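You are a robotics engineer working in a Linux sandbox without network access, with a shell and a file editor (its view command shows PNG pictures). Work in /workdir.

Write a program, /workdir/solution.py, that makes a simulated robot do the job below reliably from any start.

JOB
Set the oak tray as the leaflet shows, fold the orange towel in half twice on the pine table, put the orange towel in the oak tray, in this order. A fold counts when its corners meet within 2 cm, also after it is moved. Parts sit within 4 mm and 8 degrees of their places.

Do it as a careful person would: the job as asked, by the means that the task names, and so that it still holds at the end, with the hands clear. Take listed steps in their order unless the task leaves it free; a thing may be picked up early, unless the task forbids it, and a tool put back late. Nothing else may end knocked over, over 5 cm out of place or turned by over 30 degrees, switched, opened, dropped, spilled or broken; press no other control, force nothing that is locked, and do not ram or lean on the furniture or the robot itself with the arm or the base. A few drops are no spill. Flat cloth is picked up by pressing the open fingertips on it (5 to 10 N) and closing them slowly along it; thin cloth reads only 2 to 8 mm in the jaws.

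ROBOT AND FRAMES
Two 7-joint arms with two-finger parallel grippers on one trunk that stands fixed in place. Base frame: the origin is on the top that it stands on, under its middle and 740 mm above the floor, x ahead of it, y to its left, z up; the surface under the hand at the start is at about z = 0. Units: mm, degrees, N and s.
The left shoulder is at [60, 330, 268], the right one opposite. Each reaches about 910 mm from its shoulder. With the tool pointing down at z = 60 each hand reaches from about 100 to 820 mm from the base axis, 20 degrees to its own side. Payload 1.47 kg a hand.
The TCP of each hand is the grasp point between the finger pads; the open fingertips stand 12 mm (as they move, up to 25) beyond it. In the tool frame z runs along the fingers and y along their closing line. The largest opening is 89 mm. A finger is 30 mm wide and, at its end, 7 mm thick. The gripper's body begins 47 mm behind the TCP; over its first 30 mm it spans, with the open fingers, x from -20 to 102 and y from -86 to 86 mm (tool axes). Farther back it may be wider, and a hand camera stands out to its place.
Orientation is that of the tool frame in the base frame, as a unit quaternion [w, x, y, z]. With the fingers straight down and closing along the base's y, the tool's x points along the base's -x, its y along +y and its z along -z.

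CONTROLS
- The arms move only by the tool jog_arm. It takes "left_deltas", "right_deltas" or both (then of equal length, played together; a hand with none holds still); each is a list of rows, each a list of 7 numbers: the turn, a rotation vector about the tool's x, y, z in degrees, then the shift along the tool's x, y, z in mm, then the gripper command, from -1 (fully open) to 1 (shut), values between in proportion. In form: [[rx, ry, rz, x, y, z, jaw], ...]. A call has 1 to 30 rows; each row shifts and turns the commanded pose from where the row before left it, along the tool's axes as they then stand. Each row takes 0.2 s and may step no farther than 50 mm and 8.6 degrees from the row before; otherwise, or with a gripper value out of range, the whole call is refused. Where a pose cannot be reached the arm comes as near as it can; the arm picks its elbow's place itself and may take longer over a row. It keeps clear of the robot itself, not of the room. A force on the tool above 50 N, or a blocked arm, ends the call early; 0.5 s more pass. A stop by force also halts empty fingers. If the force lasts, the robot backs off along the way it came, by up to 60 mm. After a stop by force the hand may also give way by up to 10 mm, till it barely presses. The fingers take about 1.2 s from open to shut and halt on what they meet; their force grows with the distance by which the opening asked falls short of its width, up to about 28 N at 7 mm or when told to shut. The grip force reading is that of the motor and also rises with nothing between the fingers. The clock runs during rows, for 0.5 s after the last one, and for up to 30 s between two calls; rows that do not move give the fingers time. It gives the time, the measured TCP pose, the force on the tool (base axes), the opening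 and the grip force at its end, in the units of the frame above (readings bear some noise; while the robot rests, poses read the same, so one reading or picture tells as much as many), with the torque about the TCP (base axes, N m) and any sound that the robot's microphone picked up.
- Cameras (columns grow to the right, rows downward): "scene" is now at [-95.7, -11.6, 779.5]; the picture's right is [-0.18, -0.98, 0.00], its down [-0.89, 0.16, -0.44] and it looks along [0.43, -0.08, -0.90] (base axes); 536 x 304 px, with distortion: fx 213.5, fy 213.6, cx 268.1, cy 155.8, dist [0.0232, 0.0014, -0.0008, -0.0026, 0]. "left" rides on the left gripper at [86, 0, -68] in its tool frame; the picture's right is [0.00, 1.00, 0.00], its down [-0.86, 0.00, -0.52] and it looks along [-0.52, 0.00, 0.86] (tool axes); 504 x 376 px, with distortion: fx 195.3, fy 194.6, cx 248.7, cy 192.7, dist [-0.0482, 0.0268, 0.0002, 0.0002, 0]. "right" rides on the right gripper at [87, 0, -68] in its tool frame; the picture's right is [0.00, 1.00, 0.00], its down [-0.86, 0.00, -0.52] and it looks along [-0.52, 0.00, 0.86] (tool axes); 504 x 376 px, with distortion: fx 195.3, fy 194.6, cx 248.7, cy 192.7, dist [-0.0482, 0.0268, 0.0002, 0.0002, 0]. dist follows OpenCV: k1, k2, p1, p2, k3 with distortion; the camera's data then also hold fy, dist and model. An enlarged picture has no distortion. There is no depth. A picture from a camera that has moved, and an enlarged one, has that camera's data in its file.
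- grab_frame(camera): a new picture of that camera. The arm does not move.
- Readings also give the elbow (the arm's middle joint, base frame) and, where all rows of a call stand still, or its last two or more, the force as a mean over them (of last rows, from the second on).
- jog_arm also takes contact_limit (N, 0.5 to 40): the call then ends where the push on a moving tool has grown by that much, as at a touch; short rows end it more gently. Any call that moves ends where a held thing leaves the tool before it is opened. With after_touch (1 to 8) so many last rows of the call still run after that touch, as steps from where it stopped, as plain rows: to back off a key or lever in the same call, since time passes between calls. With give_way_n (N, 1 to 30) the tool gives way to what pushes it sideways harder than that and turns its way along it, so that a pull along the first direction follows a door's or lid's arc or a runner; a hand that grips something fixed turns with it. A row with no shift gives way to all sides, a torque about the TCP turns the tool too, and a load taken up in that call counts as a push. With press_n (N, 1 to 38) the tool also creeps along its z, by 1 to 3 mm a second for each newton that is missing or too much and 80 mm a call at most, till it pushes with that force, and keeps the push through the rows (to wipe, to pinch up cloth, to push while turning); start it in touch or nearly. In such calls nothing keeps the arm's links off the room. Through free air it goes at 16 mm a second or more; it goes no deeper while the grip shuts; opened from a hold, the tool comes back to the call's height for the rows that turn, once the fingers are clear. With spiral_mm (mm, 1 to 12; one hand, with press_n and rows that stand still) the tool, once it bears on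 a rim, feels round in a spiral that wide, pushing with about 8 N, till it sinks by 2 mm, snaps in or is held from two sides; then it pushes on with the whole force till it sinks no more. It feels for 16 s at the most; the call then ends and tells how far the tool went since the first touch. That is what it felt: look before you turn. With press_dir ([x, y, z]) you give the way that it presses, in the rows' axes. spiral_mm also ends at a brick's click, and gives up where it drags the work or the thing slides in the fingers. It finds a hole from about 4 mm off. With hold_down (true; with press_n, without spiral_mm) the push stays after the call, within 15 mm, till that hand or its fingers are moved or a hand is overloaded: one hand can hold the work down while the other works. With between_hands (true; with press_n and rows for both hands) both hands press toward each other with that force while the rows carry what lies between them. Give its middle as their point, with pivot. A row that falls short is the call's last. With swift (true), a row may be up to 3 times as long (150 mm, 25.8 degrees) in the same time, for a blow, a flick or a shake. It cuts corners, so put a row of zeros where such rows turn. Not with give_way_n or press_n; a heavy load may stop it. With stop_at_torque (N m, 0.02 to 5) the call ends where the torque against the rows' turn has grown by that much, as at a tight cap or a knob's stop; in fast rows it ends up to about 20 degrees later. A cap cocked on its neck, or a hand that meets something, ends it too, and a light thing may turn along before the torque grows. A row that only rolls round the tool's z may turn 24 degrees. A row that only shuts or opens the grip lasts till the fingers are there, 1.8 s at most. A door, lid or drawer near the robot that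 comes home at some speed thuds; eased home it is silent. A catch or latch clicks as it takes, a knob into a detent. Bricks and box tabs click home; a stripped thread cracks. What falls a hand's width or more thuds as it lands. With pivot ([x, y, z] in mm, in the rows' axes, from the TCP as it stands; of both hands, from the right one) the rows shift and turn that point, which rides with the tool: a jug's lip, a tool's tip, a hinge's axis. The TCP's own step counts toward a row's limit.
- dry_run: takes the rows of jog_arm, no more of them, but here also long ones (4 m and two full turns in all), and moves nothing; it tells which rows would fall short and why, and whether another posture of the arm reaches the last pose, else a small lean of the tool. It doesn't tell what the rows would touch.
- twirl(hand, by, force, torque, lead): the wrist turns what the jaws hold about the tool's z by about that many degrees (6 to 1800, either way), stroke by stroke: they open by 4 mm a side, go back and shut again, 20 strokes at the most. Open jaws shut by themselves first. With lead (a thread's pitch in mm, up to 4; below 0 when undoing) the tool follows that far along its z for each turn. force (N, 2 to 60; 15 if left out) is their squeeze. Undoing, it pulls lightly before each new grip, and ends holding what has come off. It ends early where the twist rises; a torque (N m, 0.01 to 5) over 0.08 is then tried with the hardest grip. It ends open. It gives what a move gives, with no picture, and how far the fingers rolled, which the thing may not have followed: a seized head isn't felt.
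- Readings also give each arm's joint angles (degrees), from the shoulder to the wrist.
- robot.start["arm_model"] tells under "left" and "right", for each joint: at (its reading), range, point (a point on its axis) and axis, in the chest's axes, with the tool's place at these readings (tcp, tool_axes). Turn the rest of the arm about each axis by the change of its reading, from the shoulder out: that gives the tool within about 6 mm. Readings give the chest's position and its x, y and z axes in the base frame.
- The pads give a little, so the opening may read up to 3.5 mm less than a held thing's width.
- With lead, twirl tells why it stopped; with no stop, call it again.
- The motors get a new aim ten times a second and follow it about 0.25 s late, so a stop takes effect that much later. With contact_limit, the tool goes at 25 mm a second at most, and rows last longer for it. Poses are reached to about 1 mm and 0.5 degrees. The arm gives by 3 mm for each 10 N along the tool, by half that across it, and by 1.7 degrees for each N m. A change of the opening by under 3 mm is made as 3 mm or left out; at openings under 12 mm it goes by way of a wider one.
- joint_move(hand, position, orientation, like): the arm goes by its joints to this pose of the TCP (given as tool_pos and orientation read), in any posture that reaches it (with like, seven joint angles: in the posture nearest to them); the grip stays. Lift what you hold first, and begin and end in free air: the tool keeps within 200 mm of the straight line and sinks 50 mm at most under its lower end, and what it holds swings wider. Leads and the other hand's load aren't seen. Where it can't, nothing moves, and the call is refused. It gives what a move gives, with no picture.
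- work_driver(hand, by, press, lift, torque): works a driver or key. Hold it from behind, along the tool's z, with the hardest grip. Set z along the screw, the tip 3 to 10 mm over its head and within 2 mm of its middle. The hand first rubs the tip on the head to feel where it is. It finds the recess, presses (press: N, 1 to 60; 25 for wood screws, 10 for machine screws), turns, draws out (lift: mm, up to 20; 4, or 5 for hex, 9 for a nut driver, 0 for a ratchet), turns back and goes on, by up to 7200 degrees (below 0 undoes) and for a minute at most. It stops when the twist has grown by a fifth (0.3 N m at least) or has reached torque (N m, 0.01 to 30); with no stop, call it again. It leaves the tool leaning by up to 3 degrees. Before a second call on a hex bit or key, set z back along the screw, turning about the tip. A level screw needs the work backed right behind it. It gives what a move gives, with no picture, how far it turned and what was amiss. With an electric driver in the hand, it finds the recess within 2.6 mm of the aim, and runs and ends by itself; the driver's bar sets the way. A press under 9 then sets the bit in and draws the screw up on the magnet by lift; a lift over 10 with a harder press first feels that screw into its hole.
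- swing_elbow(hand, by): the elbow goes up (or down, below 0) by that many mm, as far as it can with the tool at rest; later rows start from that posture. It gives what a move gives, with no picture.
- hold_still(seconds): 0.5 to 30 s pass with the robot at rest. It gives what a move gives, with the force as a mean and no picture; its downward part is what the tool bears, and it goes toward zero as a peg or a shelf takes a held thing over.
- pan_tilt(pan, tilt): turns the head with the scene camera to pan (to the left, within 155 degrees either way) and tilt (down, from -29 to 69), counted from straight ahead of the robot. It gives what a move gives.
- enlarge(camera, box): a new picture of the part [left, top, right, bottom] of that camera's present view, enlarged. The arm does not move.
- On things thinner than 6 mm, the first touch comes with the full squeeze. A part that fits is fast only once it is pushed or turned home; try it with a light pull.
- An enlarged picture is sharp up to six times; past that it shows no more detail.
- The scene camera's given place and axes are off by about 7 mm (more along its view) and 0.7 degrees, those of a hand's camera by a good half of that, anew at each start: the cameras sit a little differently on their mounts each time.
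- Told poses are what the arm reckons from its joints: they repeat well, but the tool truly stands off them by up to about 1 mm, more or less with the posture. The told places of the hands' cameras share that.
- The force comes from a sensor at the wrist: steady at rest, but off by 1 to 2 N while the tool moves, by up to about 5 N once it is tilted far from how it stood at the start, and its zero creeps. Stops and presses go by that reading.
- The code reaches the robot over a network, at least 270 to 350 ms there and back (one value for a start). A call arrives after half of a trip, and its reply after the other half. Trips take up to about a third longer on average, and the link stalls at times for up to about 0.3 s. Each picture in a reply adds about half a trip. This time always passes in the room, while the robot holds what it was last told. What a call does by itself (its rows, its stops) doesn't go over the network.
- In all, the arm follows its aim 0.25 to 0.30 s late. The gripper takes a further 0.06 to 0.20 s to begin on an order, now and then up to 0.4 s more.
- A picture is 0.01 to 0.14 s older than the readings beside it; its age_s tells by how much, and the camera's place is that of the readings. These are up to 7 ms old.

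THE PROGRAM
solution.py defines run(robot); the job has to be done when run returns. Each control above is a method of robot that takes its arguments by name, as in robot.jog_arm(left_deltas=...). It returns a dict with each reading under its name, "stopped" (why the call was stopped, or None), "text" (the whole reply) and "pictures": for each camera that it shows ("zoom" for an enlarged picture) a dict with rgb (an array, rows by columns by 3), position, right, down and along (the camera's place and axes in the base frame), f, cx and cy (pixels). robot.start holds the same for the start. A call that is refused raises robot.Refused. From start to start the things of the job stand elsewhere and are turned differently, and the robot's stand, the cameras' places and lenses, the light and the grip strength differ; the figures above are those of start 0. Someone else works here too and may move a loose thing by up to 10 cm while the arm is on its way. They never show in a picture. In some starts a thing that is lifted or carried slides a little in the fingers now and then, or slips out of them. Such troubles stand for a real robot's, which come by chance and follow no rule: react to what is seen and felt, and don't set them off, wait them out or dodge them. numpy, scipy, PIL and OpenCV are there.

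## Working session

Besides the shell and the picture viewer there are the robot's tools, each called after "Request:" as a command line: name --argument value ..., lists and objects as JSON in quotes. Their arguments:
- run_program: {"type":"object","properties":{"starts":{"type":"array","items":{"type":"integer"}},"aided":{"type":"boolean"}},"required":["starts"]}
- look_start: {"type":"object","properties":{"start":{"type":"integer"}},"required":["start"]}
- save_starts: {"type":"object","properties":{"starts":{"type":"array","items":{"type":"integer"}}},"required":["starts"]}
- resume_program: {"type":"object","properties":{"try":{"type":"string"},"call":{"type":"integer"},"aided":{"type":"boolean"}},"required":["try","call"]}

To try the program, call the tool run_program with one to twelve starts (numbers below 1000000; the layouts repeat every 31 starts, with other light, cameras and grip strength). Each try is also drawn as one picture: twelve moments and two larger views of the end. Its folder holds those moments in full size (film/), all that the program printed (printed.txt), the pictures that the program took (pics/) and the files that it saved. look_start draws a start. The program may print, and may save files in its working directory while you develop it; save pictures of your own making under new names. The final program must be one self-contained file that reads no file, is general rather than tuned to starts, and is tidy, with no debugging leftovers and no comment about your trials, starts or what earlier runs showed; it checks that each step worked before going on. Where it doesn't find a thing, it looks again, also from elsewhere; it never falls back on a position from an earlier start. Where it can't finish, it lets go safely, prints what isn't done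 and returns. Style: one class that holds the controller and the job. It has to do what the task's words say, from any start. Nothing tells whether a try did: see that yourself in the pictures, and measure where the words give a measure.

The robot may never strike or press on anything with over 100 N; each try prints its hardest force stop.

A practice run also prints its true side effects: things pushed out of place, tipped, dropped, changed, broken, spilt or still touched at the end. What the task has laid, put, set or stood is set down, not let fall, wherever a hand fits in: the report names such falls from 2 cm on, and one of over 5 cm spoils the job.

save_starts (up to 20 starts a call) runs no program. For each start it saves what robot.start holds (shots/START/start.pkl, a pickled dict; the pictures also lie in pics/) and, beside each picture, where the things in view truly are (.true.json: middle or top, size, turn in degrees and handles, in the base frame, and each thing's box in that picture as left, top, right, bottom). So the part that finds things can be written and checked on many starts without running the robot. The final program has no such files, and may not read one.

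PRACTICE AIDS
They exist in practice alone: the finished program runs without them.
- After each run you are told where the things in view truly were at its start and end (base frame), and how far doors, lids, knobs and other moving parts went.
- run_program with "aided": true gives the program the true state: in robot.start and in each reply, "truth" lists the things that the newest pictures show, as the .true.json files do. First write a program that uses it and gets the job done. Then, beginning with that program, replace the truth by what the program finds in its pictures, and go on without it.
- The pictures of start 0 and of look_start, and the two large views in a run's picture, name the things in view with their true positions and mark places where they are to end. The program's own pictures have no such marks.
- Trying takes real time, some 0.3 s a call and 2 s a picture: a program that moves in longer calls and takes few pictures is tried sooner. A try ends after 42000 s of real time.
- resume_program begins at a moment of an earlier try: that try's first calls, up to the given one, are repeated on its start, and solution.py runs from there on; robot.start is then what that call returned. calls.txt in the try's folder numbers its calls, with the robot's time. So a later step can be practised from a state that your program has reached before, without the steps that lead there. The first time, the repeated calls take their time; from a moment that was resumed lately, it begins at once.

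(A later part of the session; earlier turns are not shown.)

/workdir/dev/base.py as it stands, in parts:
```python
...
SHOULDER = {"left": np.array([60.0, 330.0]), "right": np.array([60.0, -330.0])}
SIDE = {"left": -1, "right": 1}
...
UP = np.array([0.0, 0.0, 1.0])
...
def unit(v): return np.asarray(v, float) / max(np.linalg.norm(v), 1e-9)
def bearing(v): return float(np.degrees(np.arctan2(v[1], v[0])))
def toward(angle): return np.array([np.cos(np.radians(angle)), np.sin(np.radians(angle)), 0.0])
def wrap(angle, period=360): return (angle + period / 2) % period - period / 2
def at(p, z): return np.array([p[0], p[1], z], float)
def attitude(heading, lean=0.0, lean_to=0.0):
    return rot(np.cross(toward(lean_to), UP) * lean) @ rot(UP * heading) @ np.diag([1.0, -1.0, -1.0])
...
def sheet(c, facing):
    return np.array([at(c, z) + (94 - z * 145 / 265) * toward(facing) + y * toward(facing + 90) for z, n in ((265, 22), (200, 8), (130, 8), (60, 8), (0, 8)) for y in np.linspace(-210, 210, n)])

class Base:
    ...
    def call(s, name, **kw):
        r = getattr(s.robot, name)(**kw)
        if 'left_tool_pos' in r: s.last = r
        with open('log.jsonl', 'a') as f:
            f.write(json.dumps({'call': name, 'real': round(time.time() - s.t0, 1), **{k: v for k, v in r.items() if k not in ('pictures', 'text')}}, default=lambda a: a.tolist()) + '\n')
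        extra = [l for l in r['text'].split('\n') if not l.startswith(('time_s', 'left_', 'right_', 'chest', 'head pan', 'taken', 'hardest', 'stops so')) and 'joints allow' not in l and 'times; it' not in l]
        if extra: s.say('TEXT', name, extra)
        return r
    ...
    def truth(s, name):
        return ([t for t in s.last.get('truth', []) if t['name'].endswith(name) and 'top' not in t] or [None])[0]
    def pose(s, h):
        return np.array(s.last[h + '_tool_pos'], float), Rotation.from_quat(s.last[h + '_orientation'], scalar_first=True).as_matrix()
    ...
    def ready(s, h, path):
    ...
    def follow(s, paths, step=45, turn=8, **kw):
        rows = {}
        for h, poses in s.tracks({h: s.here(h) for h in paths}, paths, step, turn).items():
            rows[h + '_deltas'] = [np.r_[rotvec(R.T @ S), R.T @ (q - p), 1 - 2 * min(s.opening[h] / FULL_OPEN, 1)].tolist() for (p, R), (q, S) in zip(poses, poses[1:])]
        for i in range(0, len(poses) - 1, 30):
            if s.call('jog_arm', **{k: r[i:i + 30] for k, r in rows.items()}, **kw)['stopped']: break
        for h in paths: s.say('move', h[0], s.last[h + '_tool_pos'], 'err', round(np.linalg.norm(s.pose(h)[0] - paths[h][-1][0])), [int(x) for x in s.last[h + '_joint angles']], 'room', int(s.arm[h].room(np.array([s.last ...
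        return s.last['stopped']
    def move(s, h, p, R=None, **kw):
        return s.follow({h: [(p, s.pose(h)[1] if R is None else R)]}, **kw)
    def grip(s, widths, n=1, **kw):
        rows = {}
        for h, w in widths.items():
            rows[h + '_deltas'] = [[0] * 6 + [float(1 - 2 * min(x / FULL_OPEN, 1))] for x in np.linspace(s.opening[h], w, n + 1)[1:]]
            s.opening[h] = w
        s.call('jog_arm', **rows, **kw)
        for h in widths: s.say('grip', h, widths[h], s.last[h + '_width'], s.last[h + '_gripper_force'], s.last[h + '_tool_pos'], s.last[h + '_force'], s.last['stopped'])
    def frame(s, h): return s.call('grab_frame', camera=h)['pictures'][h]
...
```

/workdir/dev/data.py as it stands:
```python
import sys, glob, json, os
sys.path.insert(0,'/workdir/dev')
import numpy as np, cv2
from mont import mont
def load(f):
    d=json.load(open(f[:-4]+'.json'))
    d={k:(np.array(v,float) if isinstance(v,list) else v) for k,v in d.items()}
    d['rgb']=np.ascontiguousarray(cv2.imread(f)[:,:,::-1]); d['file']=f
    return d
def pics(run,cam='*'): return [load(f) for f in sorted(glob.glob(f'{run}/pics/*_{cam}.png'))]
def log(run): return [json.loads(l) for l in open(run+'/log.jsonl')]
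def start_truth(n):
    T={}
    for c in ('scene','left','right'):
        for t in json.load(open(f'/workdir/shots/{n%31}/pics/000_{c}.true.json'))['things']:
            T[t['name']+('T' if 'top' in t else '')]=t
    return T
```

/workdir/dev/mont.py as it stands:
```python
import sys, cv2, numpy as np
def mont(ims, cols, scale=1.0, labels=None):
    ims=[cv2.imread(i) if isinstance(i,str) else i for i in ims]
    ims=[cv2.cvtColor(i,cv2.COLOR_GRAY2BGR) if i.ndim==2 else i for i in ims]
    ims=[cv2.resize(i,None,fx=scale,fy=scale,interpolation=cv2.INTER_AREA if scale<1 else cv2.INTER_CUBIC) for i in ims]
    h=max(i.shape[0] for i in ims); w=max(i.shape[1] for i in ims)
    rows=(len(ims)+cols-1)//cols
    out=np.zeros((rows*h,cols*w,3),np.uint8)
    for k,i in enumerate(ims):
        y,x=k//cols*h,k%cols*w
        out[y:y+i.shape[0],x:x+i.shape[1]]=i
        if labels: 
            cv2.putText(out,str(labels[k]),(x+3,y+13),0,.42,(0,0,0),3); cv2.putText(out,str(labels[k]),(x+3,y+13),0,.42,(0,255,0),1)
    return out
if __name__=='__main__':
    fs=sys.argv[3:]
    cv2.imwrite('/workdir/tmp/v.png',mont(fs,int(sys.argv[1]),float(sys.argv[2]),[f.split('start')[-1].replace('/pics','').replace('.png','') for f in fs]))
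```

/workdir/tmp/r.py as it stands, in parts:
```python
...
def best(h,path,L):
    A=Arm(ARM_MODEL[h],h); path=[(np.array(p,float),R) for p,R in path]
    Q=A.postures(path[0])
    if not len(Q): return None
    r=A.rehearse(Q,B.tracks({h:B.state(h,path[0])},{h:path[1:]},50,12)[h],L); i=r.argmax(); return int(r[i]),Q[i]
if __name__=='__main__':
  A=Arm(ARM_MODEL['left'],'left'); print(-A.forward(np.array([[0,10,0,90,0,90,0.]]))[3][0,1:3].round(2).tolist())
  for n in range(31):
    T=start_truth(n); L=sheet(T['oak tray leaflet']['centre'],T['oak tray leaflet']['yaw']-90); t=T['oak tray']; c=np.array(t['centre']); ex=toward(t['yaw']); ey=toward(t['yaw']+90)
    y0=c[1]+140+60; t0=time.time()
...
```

View /workdir/start0/pics/000_scene.png

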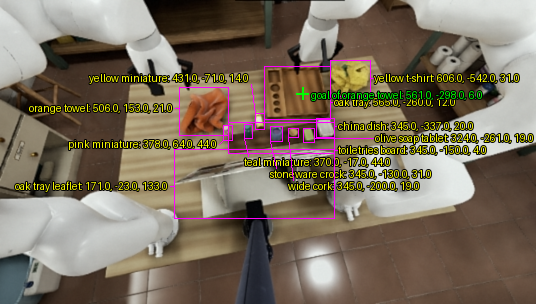

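```bash
cd /workdir && sed -i 's/print(-A.forward(np.array(\[\[0,10,0,90,0,90,0.\]\]))\[3\]\[0,1:3\].round(2).tolist())/print((-A.forward(np.array([[0,10,0,90,0,90,0.]]))[3][0,1:3]).round(2).tolist(), Arm(ARM_MODEL["right"],"right").forward(np.array([[0,10,0,90,0,90,0.]]))[3][0,1:3].round(2).tolist())/' tmp/r.py && python3 tmp/r.py
```

```text
[[0.0, -1.0, -0.0], [0.17, 0.0, 0.98]] [[0.0, 1.0, 0.0], [0.17, -0.0, 0.98]]
0 [67. 95.] -60 [50, 24, 45] (5, array([  30.,   19.,  -21.,  123.,   89.,   74., -138.])) 0.16
1 [ 60. 103.] -14 [47, 48, 43] (1, array([  30.,   20.,  -15.,  121.,   92.,   68., -137.])) 0.16
2 [65. 61.] -14 [27, 14, 25] (0, array([ 150.,  -29., -127.,  121.,   75.,   45., -134.])) 0.16
3 [61. 65.] -50 [27, 27, 21] (10, array([120., -86., -97., 128., -32.,  25., -64.])) 0.16
4 [ 58. 140.] 19 [56, 22, 54] (8, array([  30.,   21.,  -10.,  118.,   94.,   64., -136.])) 0.15
5 [ 48. 113.] 56 [55, 6, 38] (-9, array([  30.,   23.,   -5.,  115.,   96.,   60., -135.])) 0.15
6 [ 65. 157.] 42 [60, 27, 43] (12, array([  30.,   22.,   -7.,  116.,   95.,   62., -135.])) 0.15
7 [69. 71.] 11 [37, 14, 22] (5, array([130., -92., -97., 123., -49.,  22., -50.])) 0.15
8 [ 69. 125.] 40 [63, 16, 40] (5, array([  30.,   22.,   -7.,  117.,   95.,   62., -135.])) 0.16
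9 [68. 90.] -42 [46, 45, 39] (3, array([  30.,   19.,  -19.,  122.,   90.,   71., -137.])) 0.15
10 [ 60. 113.] -9 [48, 23, 51] (4, array([  30.,   20.,  -14.,  120.,   92.,   68., -136.])) 0.15
11 [64. 99.] 13 [51, 15, 45] (7, array([130., -97., -95., 121., -58.,  27., -44.])) 0.15
12 [ 57. 122.] 51 [60, 13, 36] (-2, array([  30.,   23.,   -6.,  116.,   96.,   61., -135.])) 0.15
13 [ 59. 161.] -19 [47, 42, 73] (21, array([  20.,   19.,   -4.,  121.,   89.,   66., -137.])) 0.16
14 [ 59. 140.] 26 [50, 31, 62] (7, array([  30.,   21.,   -9.,  118.,   94.,   64., -135.])) 0.15
15 [ 55. 136.] -11 [54, 23, 65] (9, array([  30.,   20.,  -14.,  120.,   92.,   68., -136.])) 0.15
16 [50. 87.] -55 [38, 14, 33] (-1, array([ 160.,  -21., -145.,  123.,   78.,   58., -136.])) 0.15
17 [ 48. 152.] 80 [62, 18, 40] (-1, array([  10.,   26.,   21.,  112.,   91.,   49., -134.])) 0.15
18 [ 51. 107.] 64 [53, 11, 38] (-5, array([140., -85., -99., 119., -42.,  15., -51.])) 0.15
19 [ 56. 163.] 66 [61, 25, 32] (9, array([  10.,   25.,   19.,  114.,   91.,   51., -135.])) 0.16
20 [ 63. 136.] 15 [57, 25, 45] (9, array([  30.,   21.,  -11.,  119.,   94.,   65., -136.])) 0.16
21 [ 64. 101.] 36 [54, 14, 40] (-3, array([  30.,   22.,   -8.,  117.,   95.,   62., -135.])) 0.15
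22 [ 75. 141.] 42 [45, 46, 49] (11, array([  30.,   22.,   -7.,  116.,   95.,   62., -135.])) 0.16
23 [ 62. 118.] -60 [34, 49, 55] (10, array([  30.,   19.,  -21.,  123.,   89.,   74., -138.])) 0.16
24 [ 56. 133.] 39 [59, 17, 49] (2, array([  30.,   22.,   -7.,  117.,   95.,   62., -135.])) 0.16
25 [ 61. 160.] 14 [54, 35, 53] (17, array([  20.,   20.,    0.,  119.,   91.,   62., -136.])) 0.16
26 [68. 92.] -80 [48, 24, 33] (5, array([  30.,   18.,  -24.,  123.,   87.,   76., -138.])) 0.16
27 [ 71. 139.] 41 [31, 49, 53] (9, array([  30.,   22.,   -7.,  116.,   95.,   62., -135.])) 0.16
28 [ 46. 162.] 20 [55, 28, 37] (15, array([  10.,   21.,   12.,  118.,   89.,   58., -136.])) 0.17
29 [ 59. 140.] 34 [36, 38, 64] (6, array([  30.,   22.,   -8.,  117.,   95.,   63., -135.])) 0.15
30 [ 51. 175.] 5 [55, 36, 72] (27, array([  10.,   20.,   10.,  119.,   89.,   60., -136.])) 0.15
```

```bash
cd /workdir && cat runs/009_start4/say.txt | cut -c1-220 | head -80; cat runs/009_start4/printed.txt | head -30
```

```text
2.5 move l [480.4,299.8,330.4] err 1 [56,-16,-45,111,-12,80,-95] clr 67 [-0.5,-0.1,-0.3] 88.8
2.5 move r [480.3,-260.8,329.8] err 1 [80,-23,-58,110,-19,82,-83] clr 82 [0,-0.1,0.2] 88.8
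4.3 posture left [480.2,299.9,329.5] [43.6,-14.1,-34.6,112.2,-8.3,79.6,-58.4] [ 44. -14. -35. 112.  -8.  80. -59.]
6.0 posture right [480.6,-199.4,329.7] [53.9,-9.4,-33.4,108.6,-5.5,79.2,-47.9] [ 56. -10. -35. 109.  -6.  79. -48.]
8.9 move r [438.5,-20,250.7] err 2 [117,-57,-77,159,20,-32,-71] clr 93 [-0.9,0,0] 88.8
8.9 TOWEL  [[573,349,3],[493,234,15],[687,241,3],[671,328,9]] 0.3 top 67.0 d [140,194,88,100,157,201]
12.2 move l [505.4,238.1,130.4] err 2 [38,5,-26,128,3,47,33] clr 42 [0.3,-0.3,-0.7] 60.1
14.2 move l [506.2,240,25.9] err 1 [36,19,-24,131,15,30,24] clr 32 [0.1,0,0.1] 60.1
16.0 grip left 0 4.0 27.7 [505.9,240,26] [0,0.3,0.2]
16.0 TOWEL  [[573,349,3],[491,233,13],[688,241,3],[671,328,9]] 0.3 top 66.0 d [142,197,88,100,157,203]
20.2 move l [540.2,280.3,599] err 1 [41,-14,-24,81,-15,77,14] clr 55 [0.1,0.2,-1.6] 4.0
22.0 TOWEL  [[572,289,249],[533,280,580],[545,279,396],[617,315,167]] 0.15 top 612.0 d [333,184,242,97,149,422]
26.6 move l [539.4,280.7,599.1] err 1 [62,-18,-38,81,-24,79,-110] clr 71 [0.1,0.3,-1.7] 3.6
28.4 TOWEL  [[554,233,232],[558,293,594],[539,282,360],[569,208,142]] 0.14 top 596.0 d [366,235,232,94,137,460]
30.7 move r [523.6,130.3,189.6] err 1 [161,-64,-103,126,14,-38,-73] clr 60 [0,-0.6,-0.3] 88.8
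33.0 move r [564,203.5,158.2] err 1 [175,-83,-96,102,28,-38,-103] clr 38 [-0.9,0,-0.2] 88.8
35.5 grip right 0 2.6 27.7 [563.7,203.6,158.1] [-0.9,0,0]
35.5 TOWEL  [[547,242,230],[558,293,594],[545,288,361],[565,206,143]] 0.15 top 596.0 d [367,233,233,95,138,459]
37.1 TEXT jog_arm ['right hand out of reach,approached as far as the arm can: row 2 (row 2: joint 1 at its end (1 is at the shoulder); short by 13.0 mm and 3.0 degrees)']
37.1 move l [523.2,328.1,568.6] err 335 [64,-20,-48,80,-14,86,-118] clr 73 [0.5,-0.2,-1.4] 3.6
37.1 move r [545.9,180.7,185.3] err 191 [175,-69,-95,100,58,-38,-117] clr 42 [-0.6,0,-0.1] 2.6
37.1 TOWEL diag [[473,334,204],[540,339,559],[545,351,341],[546,181,170]] 0.17 top 567.0 d [361,218,241,172,155,419]
42.0 TEXT jog_arm ['right hand out of reach,approached as far as the arm can: row 18 (row 18: joint 1 at its end (1 is at the shoulder); short by 26.0 mm and 1.0 degrees)']
42.0 move l [544.7,511.4,147.3] err 147 [84,-46,-100,114,-32,55,-132] clr 89 [0.5,-0.5,0.1] 3.6
42.0 move r [526.9,69.4,165.6] err 172 [175,-69,-89,88,92,-64,-151] clr 42 [-0.3,0.5,-0.2] 2.6
42.0 TOWEL diag laid [[490,193,5],[559,519,131],[510,353,3],[524,63,152]] 0.24 top 194.0 d [356,215,326,199,161,457]
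43.6 grip left 40 39.6 0.1 [543.4,511.6,146.7] [0.5,0,-0.3]
45.0 move l [600.2,460.4,199.9] err 0 [96,-45,-99,104,-29,61,-126] clr 92 [0.4,0,-0.4] 39.6
49.6 move l [519.3,299.4,248.7] err 2 [97,19,-101,115,20,69,-12] clr 68 [0.1,-0.3,-0.5] 39.6
49.6 TOWEL  [[475,161,5],[549,433,3],[508,298,3],[524,62,152]] 0.29 top 194.0 d [281,141,279,183,140,400]
51.6 move l [520.9,297.4,129.6] err 1 [75,21,-74,125,26,51,-15] clr 56 [0.5,-0.1,-0.3] 59.7
53.7 move l [524.1,298.1,29.8] err 5 [58,33,-55,126,43,41,-26] clr 35 [-1.5,-1.1,9.8] 60.7
56.3 grip left 0 13.5 27.1 [526.7,297,33.6] [0.5,-1.8,16.4]
56.3 TOWEL  [[475,161,5],[535,410,3],[501,297,7],[524,62,152]] 0.25 top 192.0 d [256,118,277,183,138,378]
58.1 TEXT jog_arm ['right hand out of reach,approached as far as the arm can: row 1 (row 1: joint 1 at its end (1 is at the shoulder); short by 12.0 mm and 1.0 degrees)']
58.1 move l [521.9,298.1,56.7] err 347 [63,29,-60,127,38,43,-23] clr 42 [0.1,-0.2,-0.4] 13.2
58.1 move r [527.9,68.7,168.4] err 219 [175,-70,-88,88,91,-65,-152] clr 42 [-0.4,0,-0.3] 2.6
58.1 TOWEL edge [[475,161,5],[530,413,3],[495,297,31],[525,62,154]] 0.25 top 195.0 d [257,124,266,185,139,382]
60.0 TEXT jog_arm ['right hand out of reach,approached as far as the arm can: row 3 (row 3: joint 1 at its end (1 is at the shoulder); short by 9.0 mm and 1.0 degrees)']
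60.0 move l [496.4,330.4,128.3] err 214 [82,17,-84,131,22,49,-17] clr 63 [0.3,-0.3,-0.2] 13.2
60.0 move r [503.7,68.1,203.3] err 226 [175,-60,-91,90,99,-63,-149] clr 46 [-0.4,0.6,-0.3] 2.6
60.0 TOWEL laid flat [[481,148,4],[506,385,3],[470,330,103],[501,61,189]] 0.22 top 229.0 d [238,119,284,205,207,373]
62.5 grip right 40 39.6 0.0 [504.6,67.7,203.1] [-0.3,-0.1,-0.1]
62.5 grip left 40 40.3 0.0 [496.9,330.8,128.5] [0.1,0.4,0.1]
63.6 TEXT jog_arm ['right hand out of reach,approached as far as the arm can: row 1 (row 1: joint 1 at its end (1 is at the shoulder); short by 26.0 mm and 1.0 degrees)']
63.6 move l [531.9,348.3,127] err 189 [64,22,-70,123,27,51,-21] clr 49 [0.5,-0.2,-0.8] 40.3
63.6 move r [509.8,66.3,201] err 187 [175,-60,-91,89,99,-63,-150] clr 46 [-0.2,-0.2,0.2] 39.6
63.6 TOWEL free [[471,120,3],[453,416,5],[417,311,3],[490,29,12]] 0.39 top 49.0 d [296,111,291,93,198,388]
```

View /workdir/runs/009_start4/film.png

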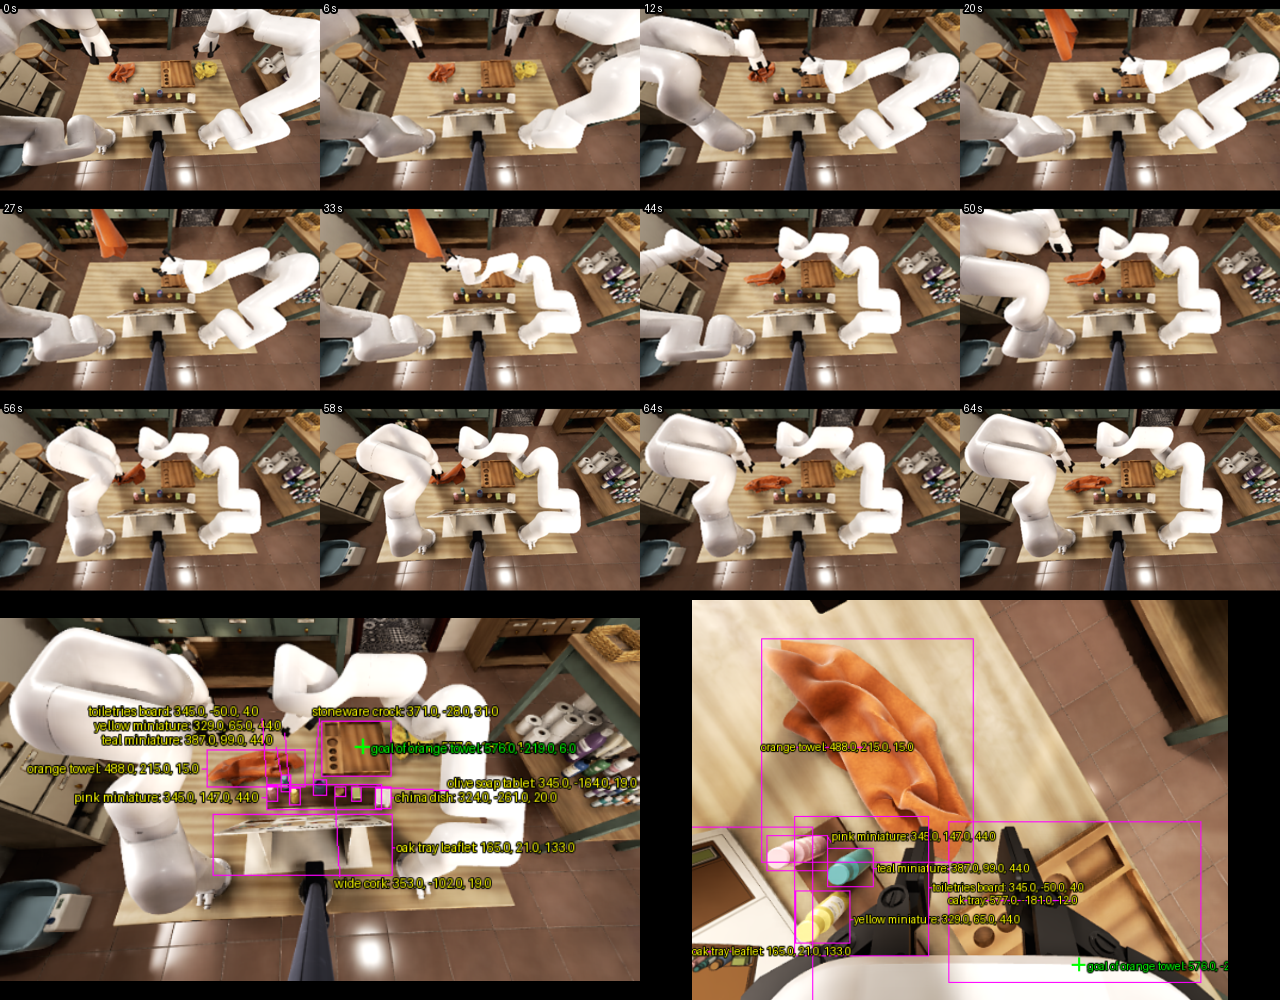

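```bash
cd /workdir && cat > tmp/r2.py <<'E'
import sys; sys.path.insert(0,'tmp')
from r import *
LS=[]
for n in (2,5,12,16,17,18,21,24,1):
    T=start_truth(n); L=sheet(T['oak tray leaflet']['centre'],T['oak tray leaflet']['yaw']-90); LS.append((L,T['oak tray']['centre'][1]+140+55))
for hd in (90,):
  for lean,to in ((0,0),(15,0),(15,45),(15,90),(30,0),(30,45),(30,20),(15,-45)):
    Rr=attitude(hd,lean,to); out=[];o2=[]
    for L,y0 in LS:
        side=attitude(45,65,45)
        lay=[([480,y0,380],Rr),([450,y0,280],Rr),([690,y0,40],Rr),([550,y0,150],Rr),([430,y0,30],Rr)]
        tw=best('right',[([500,y0-70,190],side),([560,y0,150],side),([480,y0,300],Rr),([660,y0,45],Rr)]+lay,L)
        t2=best('right',lay,L)
        out.append(tw and (tw[0],int(tw[1][0]))); o2.append(t2 and (t2[0],int(t2[1][0])))
    print(hd,lean,to,str(out).replace(' ',''),'\n        ',str(o2).replace(' ',''))
E
python3 tmp/r2.py
```

```text
90 0 0 [(-23,150),(-33,60),(-30,50),(-22,10),(-88,60),(-91,60),(-28,40),(-95,40),(-23,70)] 
         [(-11,160),(-33,60),(-30,60),(-7,160),(-87,80),(-91,80),(-21,40),(-95,80),(-10,50)]
90 15 0 [(-26,50),(-10,120),(-14,30),(-25,30),(0,30),(-7,120),(-23,100),(-21,30),(-26,50)] 
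         [(0,140),(-2,70),(5,60),(13,140),(3,70),(-5,60),(4,60),(11,70),(10,60)]
90 15 45 [(-24,80),(-3,120),(-13,170),(-22,10),(-1,120),(-1,120),(-10,150),(-8,160),(-24,80)] 
         [(10,140),(-1,70),(6,60),(19,140),(6,70),(-3,60),(5,60),(12,70),(10,140)]
90 15 90 [(-16,70),(-8,120),(-13,160),(-3,170),(-21,90),(-16,170),(-13,80),(-9,90),(-4,70)] 
         [(4,140),(-13,160),(-9,50),(15,140),(-9,10),(-17,170),(-8,50),(-4,60),(4,140)]
90 30 0 [(1,30),(9,60),(17,60),(-26,40),(21,60),(6,60),(13,60),(23,60),(18,40)] 
         [(10,140),(9,80),(17,70),(21,140),(21,80),(6,70),(13,70),(24,80),(18,70)]
90 30 45 [(-23,30),(5,120),(-25,150),(-21,60),(-23,110),(10,120),(-26,60),(-26,50),(-23,30)] 
         [(21,130),(12,150),(15,60),(27,120),(22,90),(10,150),(16,150),(21,90),(21,130)]
90 30 20 [(-27,70),(10,30),(17,30),(-21,100),(23,40),(8,30),(3,40),(15,30),(-27,70)] 
         [(19,140),(11,90),(19,90),(26,130),(24,90),(8,80),(15,80),(25,90),(19,140)]
90 15 -45 [(-22,160),(-21,30),(-28,30),(-24,140),(-22,120),(-23,120),(-25,90),(-22,30),(-22,160)] 
         [(-12,50),(-21,30),(-22,60),(-3,60),(-25,40),(-34,10),(-15,50),(-11,60),(0,60)]
```

```bash
cd /workdir && cat > dev/e1.py <<'E'
def run(robot):
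    s = Base(robot)
    def corners(tag=''): return np.array(s.T(tag)['own_corners'])
    def pinch(h, i, a, lean=0):
        k = corners()[i]
        az = bearing(k[:2] - SHOULDER[h]); hd = az + wrap(a - az, 180)
        R = attitude(hd, lean, hd); p = at(k + 14 * toward(a), 0.8 + 8 * np.sin(np.radians(lean))) - 25 * R[:, 2]
        s.opening[h] = 60
        s.ready(h, [(p - 90 * R[:, 2], R), (p, R)]); s.frame(h)
        s.move(h, p, R, step=30)
        s.grip({h: 0}); s.T(); s.frame(h)
        return p, R
    s.frame('scene')
    tray = s.truth('oak tray'); y0 = tray['centre'][1] + 140 + 60
    s.follow({'left': [([480, 300, 330], attitude(-110))], 'right': [([480, -260, 330], attitude(110))]})
    t = s.T(); k = np.array(t['own_corners'])
    p, R = pinch('left', 1, bearing(np.array(t['centre']) - k[1]))
    Rh = attitude(-20, 35, -20)
    s.follow({'left': [(at(p, 250), R), ([520, y0 + 60, 600], Rh)]}, step=40)
    s.call('hold_still', seconds=1); k = corners('hang')
    turn = np.clip(wrap(-135 - bearing(k[3] - k[1])), -120, 120)
    Rh = attitude(-20 + turn, 35, -20)
    s.move('left', [520, y0 + 60, 600], Rh); s.call('hold_still', seconds=1); k = corners('turned'); s.frame('scene')
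    P = s.pose('left')[0] + np.array([470, y0 - 10, 5]) - k[3]
    s.follow({'left': [(P, Rh), (P + 70 * toward(45) - 30 * UP, Rh), (P + 190 * toward(45) - 130 * UP, Rh)]}, step=20); k = corners('tail')
    p, R = pinch('right', 3, 45, 25)
    Rr = attitude(70, 30, 25); Rl = attitude(-90, 15, 0); y1 = y0 + 400
    s.follow({'left': [([520, y0 + 300, 380], Rl)], 'right': [(at(p, 150), R)]}, step=35)
    s.ready('right', [([500, y0, 280], Rr), ([450, y0, 250], Rr), ([660, y0, 45], Rr), ([480, y0, 380], Rr), ([450, y0, 280], Rr), ([690, y0, 40], Rr), ([550, y0, 150], Rr), ([430, y0, 30], Rr)])
    s.move('left', [500, y1, 280], Rl)
    s.move('left', [500, y1 + 90, 280], Rl, contact_limit=3); s.T('diag'); s.frame('scene')
    y1 = s.pose('left')[0][1] - 8
    s.follow({'left': [([450, y1, 260], Rl), ([660, y1, 60], Rl)], 'right': [([450, y0, 260], Rr), ([660, y0, 60], Rr)]}, step=25); s.T('diag laid')
    s.move('left', [660, y1, 32], Rl)
    s.grip({'left': 30})
    s.move('left', [620, y1, 150], Rl); s.move('left', [520, y1 - 100, 250], attitude(0)); s.frame('left')
    k = corners()
    p, R = pinch('left', 2, bearing(unit(k[1] - k[2]) + unit(k[3] - k[2])))
    Rl = attitude(-60, 15, 0); y1 = y0 + 320
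    s.follow({'left': [(at(p, 200), R), ([480, y1, 380], Rl)], 'right': [([560, y0, 200], Rr), ([480, y0, 380], Rr)]}, step=35)
    s.move('left', [480, y1 + 90, 380], Rl, contact_limit=3); s.T('edge'); s.frame('scene')
    y1 = s.pose('left')[0][1] - 6
    s.follow({'left': [([440, y1, 290], Rl), ([680, y1, 36], Rl)], 'right': [([435, y0, 290], Rr), ([675, y0, 36], Rr)]}, step=25); s.T('laid flat')
    s.frame('left'); s.frame('right'); s.frame('scene')
    s.grip({'right': 30, 'left': 30})
    s.follow({'left': [([680, y1, 120], Rl), ([520, y0 + 200, 300], attitude(0))], 'right': [([640, y0 - 20, 120], Rr), ([520, -100, 280], Rr)]}); s.T('free'); s.frame('left')
E
cat dev/base.py dev/e1.py > solution.py
```

```text
(no output)
```

Request:
run_program --starts '[4,18,26]' --aided true

```text
start 4: the program ran to its end; ended at 87 s after 44 calls; force stops 0; side effects: none; picture: runs/010_start4/film.png
truly, at the start (base frame, mm): oak tray middle [577.0, -181.0, 12.0], turned 89.0 degrees; teal miniature middle [387.0, 99.0, 44.0], turned -121.0 degrees; pink miniature middle [345.0, 147.0, 44.0], turned 90.0 degrees; yellow miniature middle [329.0, 65.0, 44.0], turned 85.0 degrees; stoneware crock middle [371.0, -28.0, 31.0], turned -157.0 degrees; wide cork middle [353.0, -102.0, 19.0], turned 3.0 degrees; china dish middle [324.0, -261.0, 20.0], turned 79.0 degrees; olive soap tablet middle [345.0, -164.0, 19.0], turned 90.0 degrees; orange towel middle [598.0, 281.0, 20.0], its own corners [[573.0, 349.0, 3.0], [493.0, 234.0, 15.0], [687.0, 241.0, 3.0], [671.0, 328.0, 9.0]], 30% lying open; pine table top [340.0, -10.0, 0.0], turned -90.0 degrees; oak tray top [576.0, -219.0, 6.0], turned 89.0 degrees; yellow t-shirt middle [606.0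, -441.0, 31.0], its own corners (two of the hem, then the upper outer ends) [[574.0, -453.0, 9.0], [600.0, -460.0, 1.0], [664.0, -528.0, 1.0], [579.0, -342.0, 2.0]], the middle of its top edge [650.0, -425.0, 2.0], 22% lying open; oak tray leaflet middle [165.0, 21.0, 133.0], turned 91.0 degrees; toiletries board middle [345.0, -50.0, 4.0], turned 90.0 degrees
truly, at the end (base frame, mm): oak tray middle [577.0, -181.0, 12.0], turned 89.0 degrees; teal miniature middle [387.0, 99.0, 44.0], turned -121.0 degrees; pink miniature middle [345.0, 147.0, 44.0], turned 90.0 degrees; yellow miniature middle [329.0, 65.0, 44.0], turned 85.0 degrees; stoneware crock middle [371.0, -28.0, 31.0], turned -157.0 degrees; wide cork middle [353.0, -102.0, 19.0], turned 3.0 degrees; china dish middle [324.0, -261.0, 20.0], turned 79.0 degrees; olive soap tablet middle [345.0, -164.0, 19.0], turned 90.0 degrees; orange towel middle [586.0, 226.0, 6.0], its own corners [[435.0, 58.0, 6.0], [499.0, 430.0, 3.0], [752.0, 400.0, 3.0], [694.0, 24.0, 3.0]], 87% lying open; pine table top [340.0, -10.0, 0.0], turned -90.0 degrees; oak tray top [576.0, -219.0, 6.0], turned 89.0 degrees; toiletries board middle [345.0, -50.0, 4.0], turned 90.0 degrees; oak tray leaflet middle [165.0, 21.0, 133.0], turned 91.0 degrees; yellow t-shirt middle [606.0, -441.0, 31.0], its own corners (two of the hem, then the upper outer ends) [[574.0, -453.0, 9.0], [600.0, -460.0, 1.0], [664.0, -528.0, 1.0], [579.0, -342.0, 2.0]], the middle of its top edge [650.0, -425.0, 2.0], 22% lying open

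start 18: the program ran to its end; ended at 95 s after 44 calls; force stops 0; side effects: none; picture: runs/010_start18/film.png
truly, at the start (base frame, mm): oak tray middle [556.0, -136.0, 12.0], turned 94.0 degrees; teal miniature middle [422.0, 43.0, 36.0], turned -6.0 degrees; pink miniature middle [347.0, 153.0, 44.0], turned -83.0 degrees; yellow miniature middle [348.0, 73.0, 44.0], turned -26.0 degrees; stoneware crock middle [339.0, -27.0, 31.0], turned 92.0 degrees; wide cork middle [342.0, -97.0, 19.0], turned 92.0 degrees; china dish middle [329.0, -250.0, 20.0], turned -177.0 degrees; olive soap tablet middle [344.0, -161.0, 19.0], turned 92.0 degrees; orange towel middle [623.0, 314.0, 18.0], its own corners [[589.0, 371.0, 3.0], [532.0, 237.0, 15.0], [717.0, 290.0, 3.0], [672.0, 392.0, 4.0]], 32% lying open; pine table top [340.0, -10.0, 0.0], turned -90.0 degrees; oak tray top [558.0, -174.0, 6.0], turned 94.0 degrees; toiletries board middle [340.0, -47.0, 4.0], turned 92.0 degrees; oak tray leaflet middle [166.0, -14.0, 133.0], turned 89.0 degrees; yellow t-shirt middle [606.0, -442.0, 31.0], its own corners (two of the hem, then the upper outer ends) [[574.0, -453.0, 9.0], [600.0, -460.0, 1.0], [664.0, -528.0, 1.0], [579.0, -342.0, 2.0]], the middle of its top edge [649.0, -425.0, 2.0], 22% lying open
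truly, at the end (base frame, mm): oak tray middle [556.0, -136.0, 12.0], turned 94.0 degrees; teal miniature middle [422.0, 43.0, 36.0], turned -6.0 degrees; pink miniature middle [347.0, 153.0, 44.0], turned -83.0 degrees; yellow miniature middle [348.0, 73.0, 44.0], turned -26.0 degrees; stoneware crock middle [339.0, -27.0, 31.0], turned 92.0 degrees; wide cork middle [342.0, -97.0, 19.0], turned 92.0 degrees; china dish middle [329.0, -250.0, 20.0], turned -177.0 degrees; olive soap tablet middle [344.0, -161.0, 19.0], turned 92.0 degrees; orange towel middle [589.0, 272.0, 4.0], its own corners [[438.0, 90.0, 9.0], [484.0, 486.0, 3.0], [688.0, 456.0, 27.0], [680.0, 76.0, 36.0]], 88% lying open; pine table top [340.0, -10.0, 0.0], turned -90.0 degrees; oak tray top [558.0, -174.0, 6.0], turned 94.0 degrees; toiletries board middle [340.0, -47.0, 4.0], turned 92.0 degrees; oak tray leaflet middle [166.0, -14.0, 133.0], turned 89.0 degrees; yellow t-shirt middle [606.0, -442.0, 31.0], its own corners (two of the hem, then the upper outer ends) [[574.0, -453.0, 9.0], [600.0, -460.0, 1.0], [664.0, -528.0, 1.0], [579.0, -342.0, 2.0]], the middle of its top edge [649.0, -425.0, 2.0], 22% lying open

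start 26: the program ran to its end; ended at 86 s after 44 calls; force stops 0; side effects: none; picture: runs/010_start26/film.png
truly, at the start (base frame, mm): oak tray middle [572.0, -280.0, 12.0], turned 94.0 degrees; teal miniature middle [345.0, -9.0, 44.0], turned 90.0 degrees; pink miniature middle [334.0, 67.0, 44.0], turned -172.0 degrees; yellow miniature middle [408.0, 4.0, 36.0], turned -87.0 degrees; stoneware crock middle [328.0, -136.0, 31.0], turned -160.0 degrees; wide cork middle [397.0, -72.0, 15.0], turned 176.0 degrees; china dish middle [357.0, -378.0, 19.0], turned 119.0 degrees; olive soap tablet middle [345.0, -264.0, 19.0], turned 90.0 degrees; orange towel middle [610.0, 153.0, 20.0], its own corners [[618.0, 221.0, 3.0], [491.0, 137.0, 12.0], [665.0, 87.0, 3.0], [683.0, 190.0, 4.0]], 31% lying open; pine table top [340.0, -110.0, 0.0], turned -90.0 degrees; oak tray top [575.0, -318.0, 6.0], turned 94.0 degrees; toiletries board middle [345.0, -150.0, 4.0], turned 90.0 degrees; oak tray leaflet middle [175.0, -27.0, 133.0], turned 91.0 degrees
truly, at the end (base frame, mm): oak tray middle [572.0, -280.0, 12.0], turned 94.0 degrees; teal miniature middle [345.0, -9.0, 44.0], turned 90.0 degrees; pink miniature middle [334.0, 67.0, 44.0], turned -172.0 degrees; yellow miniature middle [408.0, 4.0, 36.0], turned -87.0 degrees; stoneware crock middle [328.0, -136.0, 31.0], turned -160.0 degrees; wide cork middle [397.0, -72.0, 15.0], turned 176.0 degrees; china dish middle [357.0, -378.0, 19.0], turned 119.0 degrees; olive soap tablet middle [345.0, -264.0, 19.0], turned 90.0 degrees; orange towel middle [595.0, 128.0, 3.0], its own corners [[435.0, -53.0, 5.0], [488.0, 343.0, 3.0], [757.0, 307.0, 2.0], [710.0, -75.0, 8.0]], 99%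 lying open; pine table top [340.0, -110.0, 0.0], turned -90.0 degrees; oak tray top [575.0, -318.0, 6.0], turned 94.0 degrees; toiletries board middle [345.0, -150.0, 4.0], turned 90.0 degrees; oak tray leaflet middle [175.0, -27.0, 133.0], turned 91.0 degrees
```

```bash
cd /workdir && for n in 4 18 26; do grep -E "TOWEL [a-z]|TEXT|ready|grip|got" runs/010_start$n/say.txt | cut -c1-190; echo; done; python3 dev/mont.py 4 0.8 $(for n in 4 18 26; do ls runs/010_start$n/pics/*.png | tail -4; done)
```

```text
11.0 grip left 0 4.0 28.3 [506.2,240.5,25.7] [0.1,0.2,-0.2]
17.3 TOWEL hang [[559,3,267],[513,82,580],[558,57,395],[593,114,175]] 0.14 top 613.0 d [326,192,229,148,138,414]
23.1 TOWEL turned [[526,136,241],[538,87,595],[512,47,368],[475,16,143]] 0.15 top 600.0 d [357,231,230,163,155,461]
28.3 TOWEL tail [[644,192,5],[669,214,327],[662,169,101],[486,46,4]] 0.28 top 332.0 d [323,230,235,215,100,407]
35.8 grip right 0 2.0 27.8 [488,48.3,28.7] [-1.2,1,3.9]
38.9 ready right direct -30 best 21 [50,-2,-10,122,-15,32,-19]
41.1    got [61.5,-2.5,-21.3,122.1,-15.6,32,-19]
47.1 TOWEL diag [[492,200,49],[505,525,268],[498,363,86],[508,13,255]] 0.21 top 285.0 d [392,243,388,278,167,512]
51.5 TOWEL diag laid [[474,192,7],[665,516,46],[514,363,6],[668,12,35]] 0.54 top 64.0 d [378,218,384,266,175,504]
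54.2 grip left 30 29.7 0.1 [659.7,501.1,31.7] [0.7,-0.3,-0.9]
66.4 grip left 0 4.3 28.0 [527.6,356.9,27.4] [0.3,-0.3,2.3]
74.1 TEXT jog_arm ["stopped in row 2 (left hand): the force on the tool changed by as much as was asked; the commanded pose now lies on the row's line,as far along as the tool got"]
74.1 TOWEL edge [[465,60,83],[500,435,138],[476,416,372],[487,16,356]] 0.12 top 377.0 d [380,235,400,277,458,472]
79.1 TOWEL laid flat [[435,58,6],[499,430,3],[675,409,27],[683,13,12]] 0.8 top 34.0 d [377,178,396,252,425,455]
82.1 grip right 30 30.4 0.1 [674.8,18.6,35.9] [-0.4,-0.2,0]
82.1 grip left 30 30.4 0.1 [679.1,399.7,35.2] [0.8,0.1,-0.8]
86.3 TOWEL free [[435,58,6],[499,430,3],[752,400,3],[694,24,3]] 0.87 top 34.0 d [377,254,380,261,466,450]

12.0 grip left 0 12.3 27.8 [542.4,245.6,25.9] [-0.1,-0.4,0.1]
18.9 TOWEL hang [[563,116,246],[526,122,569],[553,110,386],[608,108,161]] 0.15 top 608.0 d [325,185,231,96,140,416]
24.9 TOWEL turned [[544,103,236],[541,125,582],[528,101,360],[578,78,146]] 0.15 top 597.0 d [346,223,220,99,125,440]
30.5 TOWEL tail [[514,165,9],[569,235,311],[546,200,93],[481,81,3]] 0.17 top 325.0 d [314,221,162,90,96,355]
38.1 grip right 0 2.0 27.8 [484,83.1,28.9] [0.4,-0.8,3.3]
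41.5 ready right direct 8 best 8 [80,4,-37,116,-13,33,-17]
51.4 TOWEL diag [[484,239,50],[507,565,254],[504,407,78],[507,59,256]] 0.21 top 281.0 d [385,236,390,274,171,506]
55.8 TOWEL diag laid [[472,233,9],[667,557,35],[488,403,3],[667,61,37]] 0.55 top 61.0 d [379,238,387,261,170,496]
58.6 grip left 30 30.0 0.0 [659.6,545.7,32.1] [0.4,0,0]
72.0 grip left 0 4.4 27.9 [502.4,397.7,27.1] [0.2,0,3.5]
80.1 TEXT jog_arm ["stopped in row 2 (left hand): the force on the tool changed by as much as was asked; the commanded pose now lies on the row's line,as far along as the tool got"]
80.1 TOWEL edge [[461,102,86],[462,479,131],[482,461,355],[485,60,355]] 0.11 top 373.0 d [379,225,401,273,449,475]
85.9 TOWEL laid flat [[439,89,9],[484,485,3],[683,456,14],[682,60,12]] 0.87 top 32.0 d [398,201,396,244,440,468]
90.0 grip right 30 30.0 0.2 [674.9,63.8,35.7] [0.2,0,0.7]
90.0 grip left 30 30.4 0.1 [681.2,449.5,37.1] [0,-0.3,-0.5]
94.3 TOWEL free [[438,90,9],[484,486,3],[688,456,27],[680,76,36]] 0.88 top 36.0 d [398,207,380,243,443,455]

10.8 grip left 0 3.6 28.7 [504.6,139.4,26.1] [-0.1,-0.1,-0.2]
17.1 TOWEL hang [[568,-14,260],[516,-19,578],[551,-20,392],[604,-27,174]] 0.15 top 615.0 d [322,189,224,94,133,413]
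23.0 TOWEL turned [[486,-13,230],[540,-13,592],[530,-68,372],[446,-10,139]] 0.16 top 601.0 d [366,226,254,99,158,462]
28.3 TOWEL tail [[621,-37,4],[699,40,329],[697,-11,106],[486,-54,4]] 0.3 top 338.0 d [342,228,238,136,129,399]
28.3 ready right direct -22 best 37 [100,7,-64,144,49,12,-54]
30.7    got [95.1,5.6,-59.3,144.3,46.1,11.3,-51.6]
35.0 grip right 0 1.6 27.7 [488.4,-50.6,28.8] [-0.8,0.2,4.4]
38.4 ready right direct -37 best 20 [50,-14,-19,134,-14,30,-29]
40.8    got [48.6,-14,-17.9,134,-13.2,29.8,-30.4]
46.9 TOWEL diag [[481,102,51],[503,426,266],[499,263,83],[508,-86,255]] 0.2 top 287.0 d [389,245,389,278,165,512]
51.4 TOWEL diag laid [[473,95,5],[665,419,46],[504,262,4],[667,-88,34]] 0.54 top 68.0 d [378,228,387,268,169,507]
54.0 grip left 30 30.4 0.0 [659.4,402.5,31.5] [0.1,-0.3,0.5]
66.4 grip left 0 4.3 27.7 [518,254.1,27.4] [-0.2,-0.1,3.3]
74.2 TEXT jog_arm ["stopped in row 2 (left hand): the force on the tool changed by as much as was asked; the commanded pose now lies on the row's line,as far along as the tool got"]
74.2 TOWEL edge [[463,-45,81],[452,332,139],[476,313,374],[486,-85,354]] 0.11 top 377.0 d [381,236,398,276,462,470]
79.0 TOWEL laid flat [[435,-53,4],[488,343,3],[678,310,32],[682,-85,10]] 0.9 top 34.0 d [399,195,395,249,437,469]
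82.1 grip right 30 30.4 0.1 [674.6,-80.5,36] [-0.4,1,0]
82.1 grip left 30 30.4 0.1 [681.6,303.1,36.6] [0.1,-0.2,0.6]
85.5 TOWEL free [[435,-53,5],[488,343,3],[757,307,2],[710,-75,8]] 0.99 top 8.0 d [399,271,384,275,483,473]
```

View /workdir/tmp/v.png

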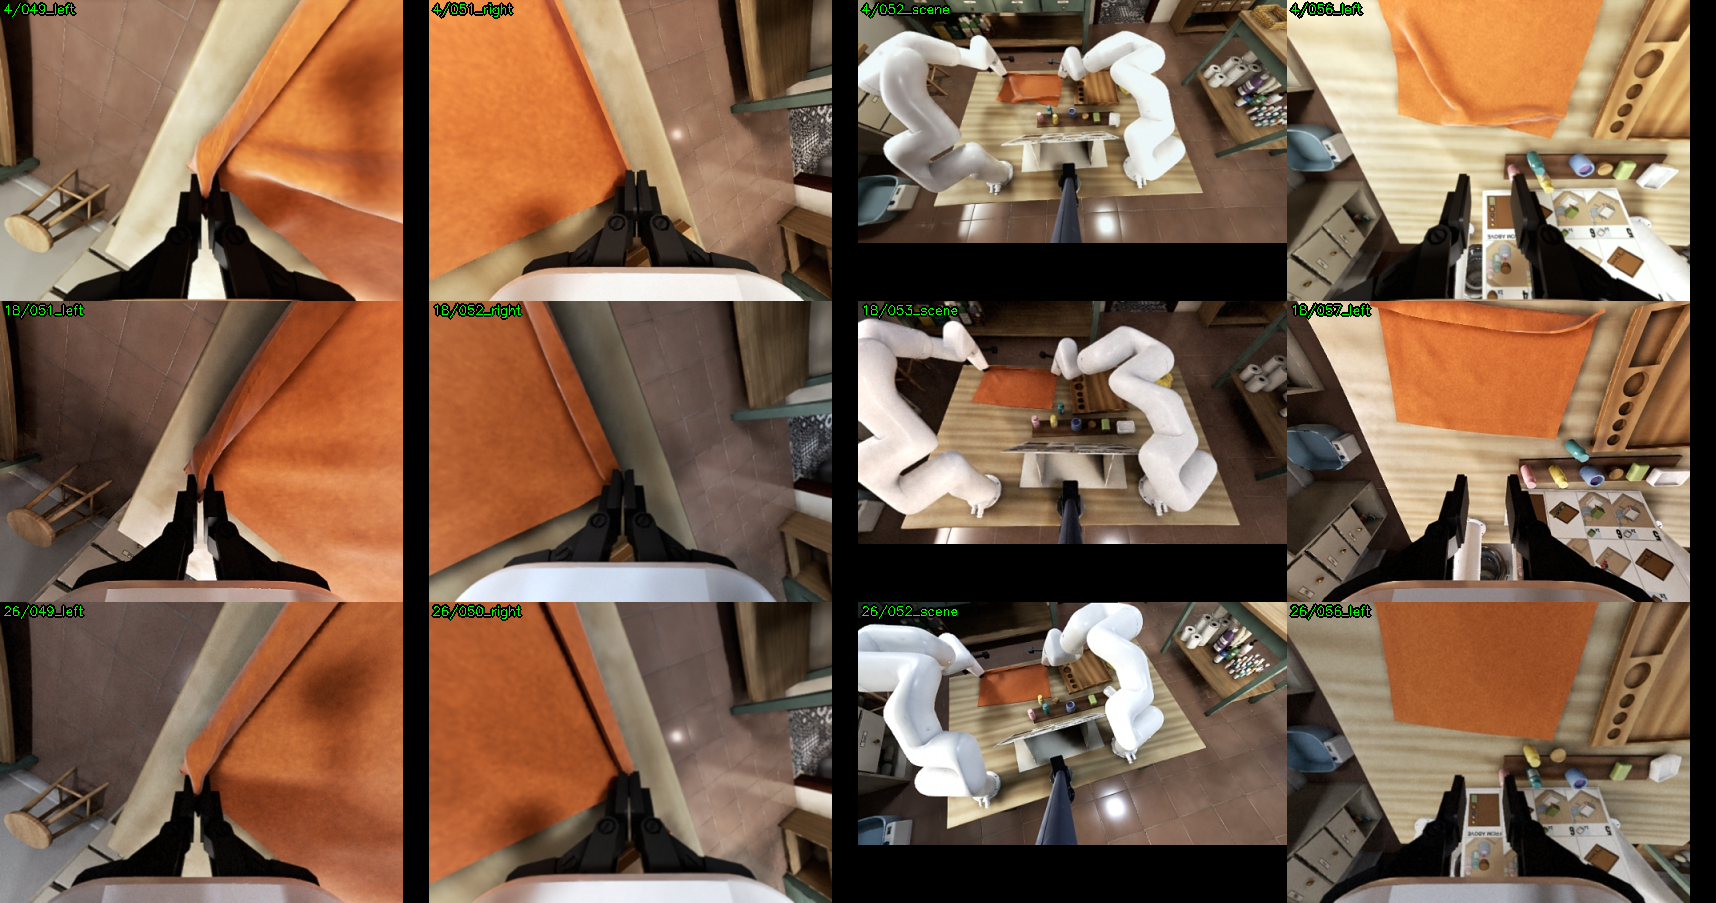

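```bash
cd /workdir
cat > dev/e2.py <<'E'
def run(robot):
    s = Base(robot)
    def corners(tag=''): return np.array(s.T(tag)['own_corners'])
    def spot(q, R, z=0.8): return at(q, z + 15 * abs(R[2, 0])) - 25 * R[:, 2]
    k = corners('start')
    u = unit(at(k[3] - k[0] + k[2] - k[1], 0)); v = np.cross(UP, u); a = bearing(u)
    R = {'right': attitude(a + 90, 20, a + 90), 'left': attitude(a - 90)}
    q = {'right': k[0] + 14 * v + 5 * u, 'left': k[1] - 14 * v + 5 * u}
    e = {'right': k[3] + 14 * v - 12 * u, 'left': k[2] - 14 * v - 12 * u}
    E = {'right': attitude(a + 90, 30, a + 20), 'left': attitude(a - 90, 30, a)}
    path = {h: [(spot(q[h] + f * (e[h] - q[h]), R[h] if f < .4 else E[h], z), R[h] if f < .4 else E[h]) for f, z in ((.05, 45), (.25, 90), (.5, 105), (.75, 80), (.93, 40), (1, 14))] for h in SIDE}
    for h in SIDE:
        s.opening[h] = 50; p = spot(q[h], R[h])
        s.ready(h, [(p - 90 * R[h][:, 2], R[h]), (p, R[h])] + path[h])
        s.move(h, p, R[h], step=30)
    s.grip({'left': 0, 'right': 0}); s.T('pinched'); s.frame('left'); s.frame('right')
    s.follow({h: path[h][:3] for h in SIDE}, step=20); s.T('top'); s.frame('left'); s.frame('right')
    s.follow({h: path[h][3:] for h in SIDE}, step=20); s.T('over'); s.frame('left'); s.frame('right')
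    s.grip({'left': 25, 'right': 25}); s.T('open')
    s.follow({h: [(s.pose(h)[0] + 30 * u + 20 * UP, E[h]), (s.pose(h)[0] + 120 * UP, E[h])] for h in SIDE}); s.T('fold1'); s.frame('left'); s.frame('right')
E
cat dev/base.py dev/e2.py > solution.py; tail -3 runs/010_start26/calls.txt
```

```text
42 82.1 s jog_arm
43 85.5 s jog_arm
44 85.8 s grab_frame
```

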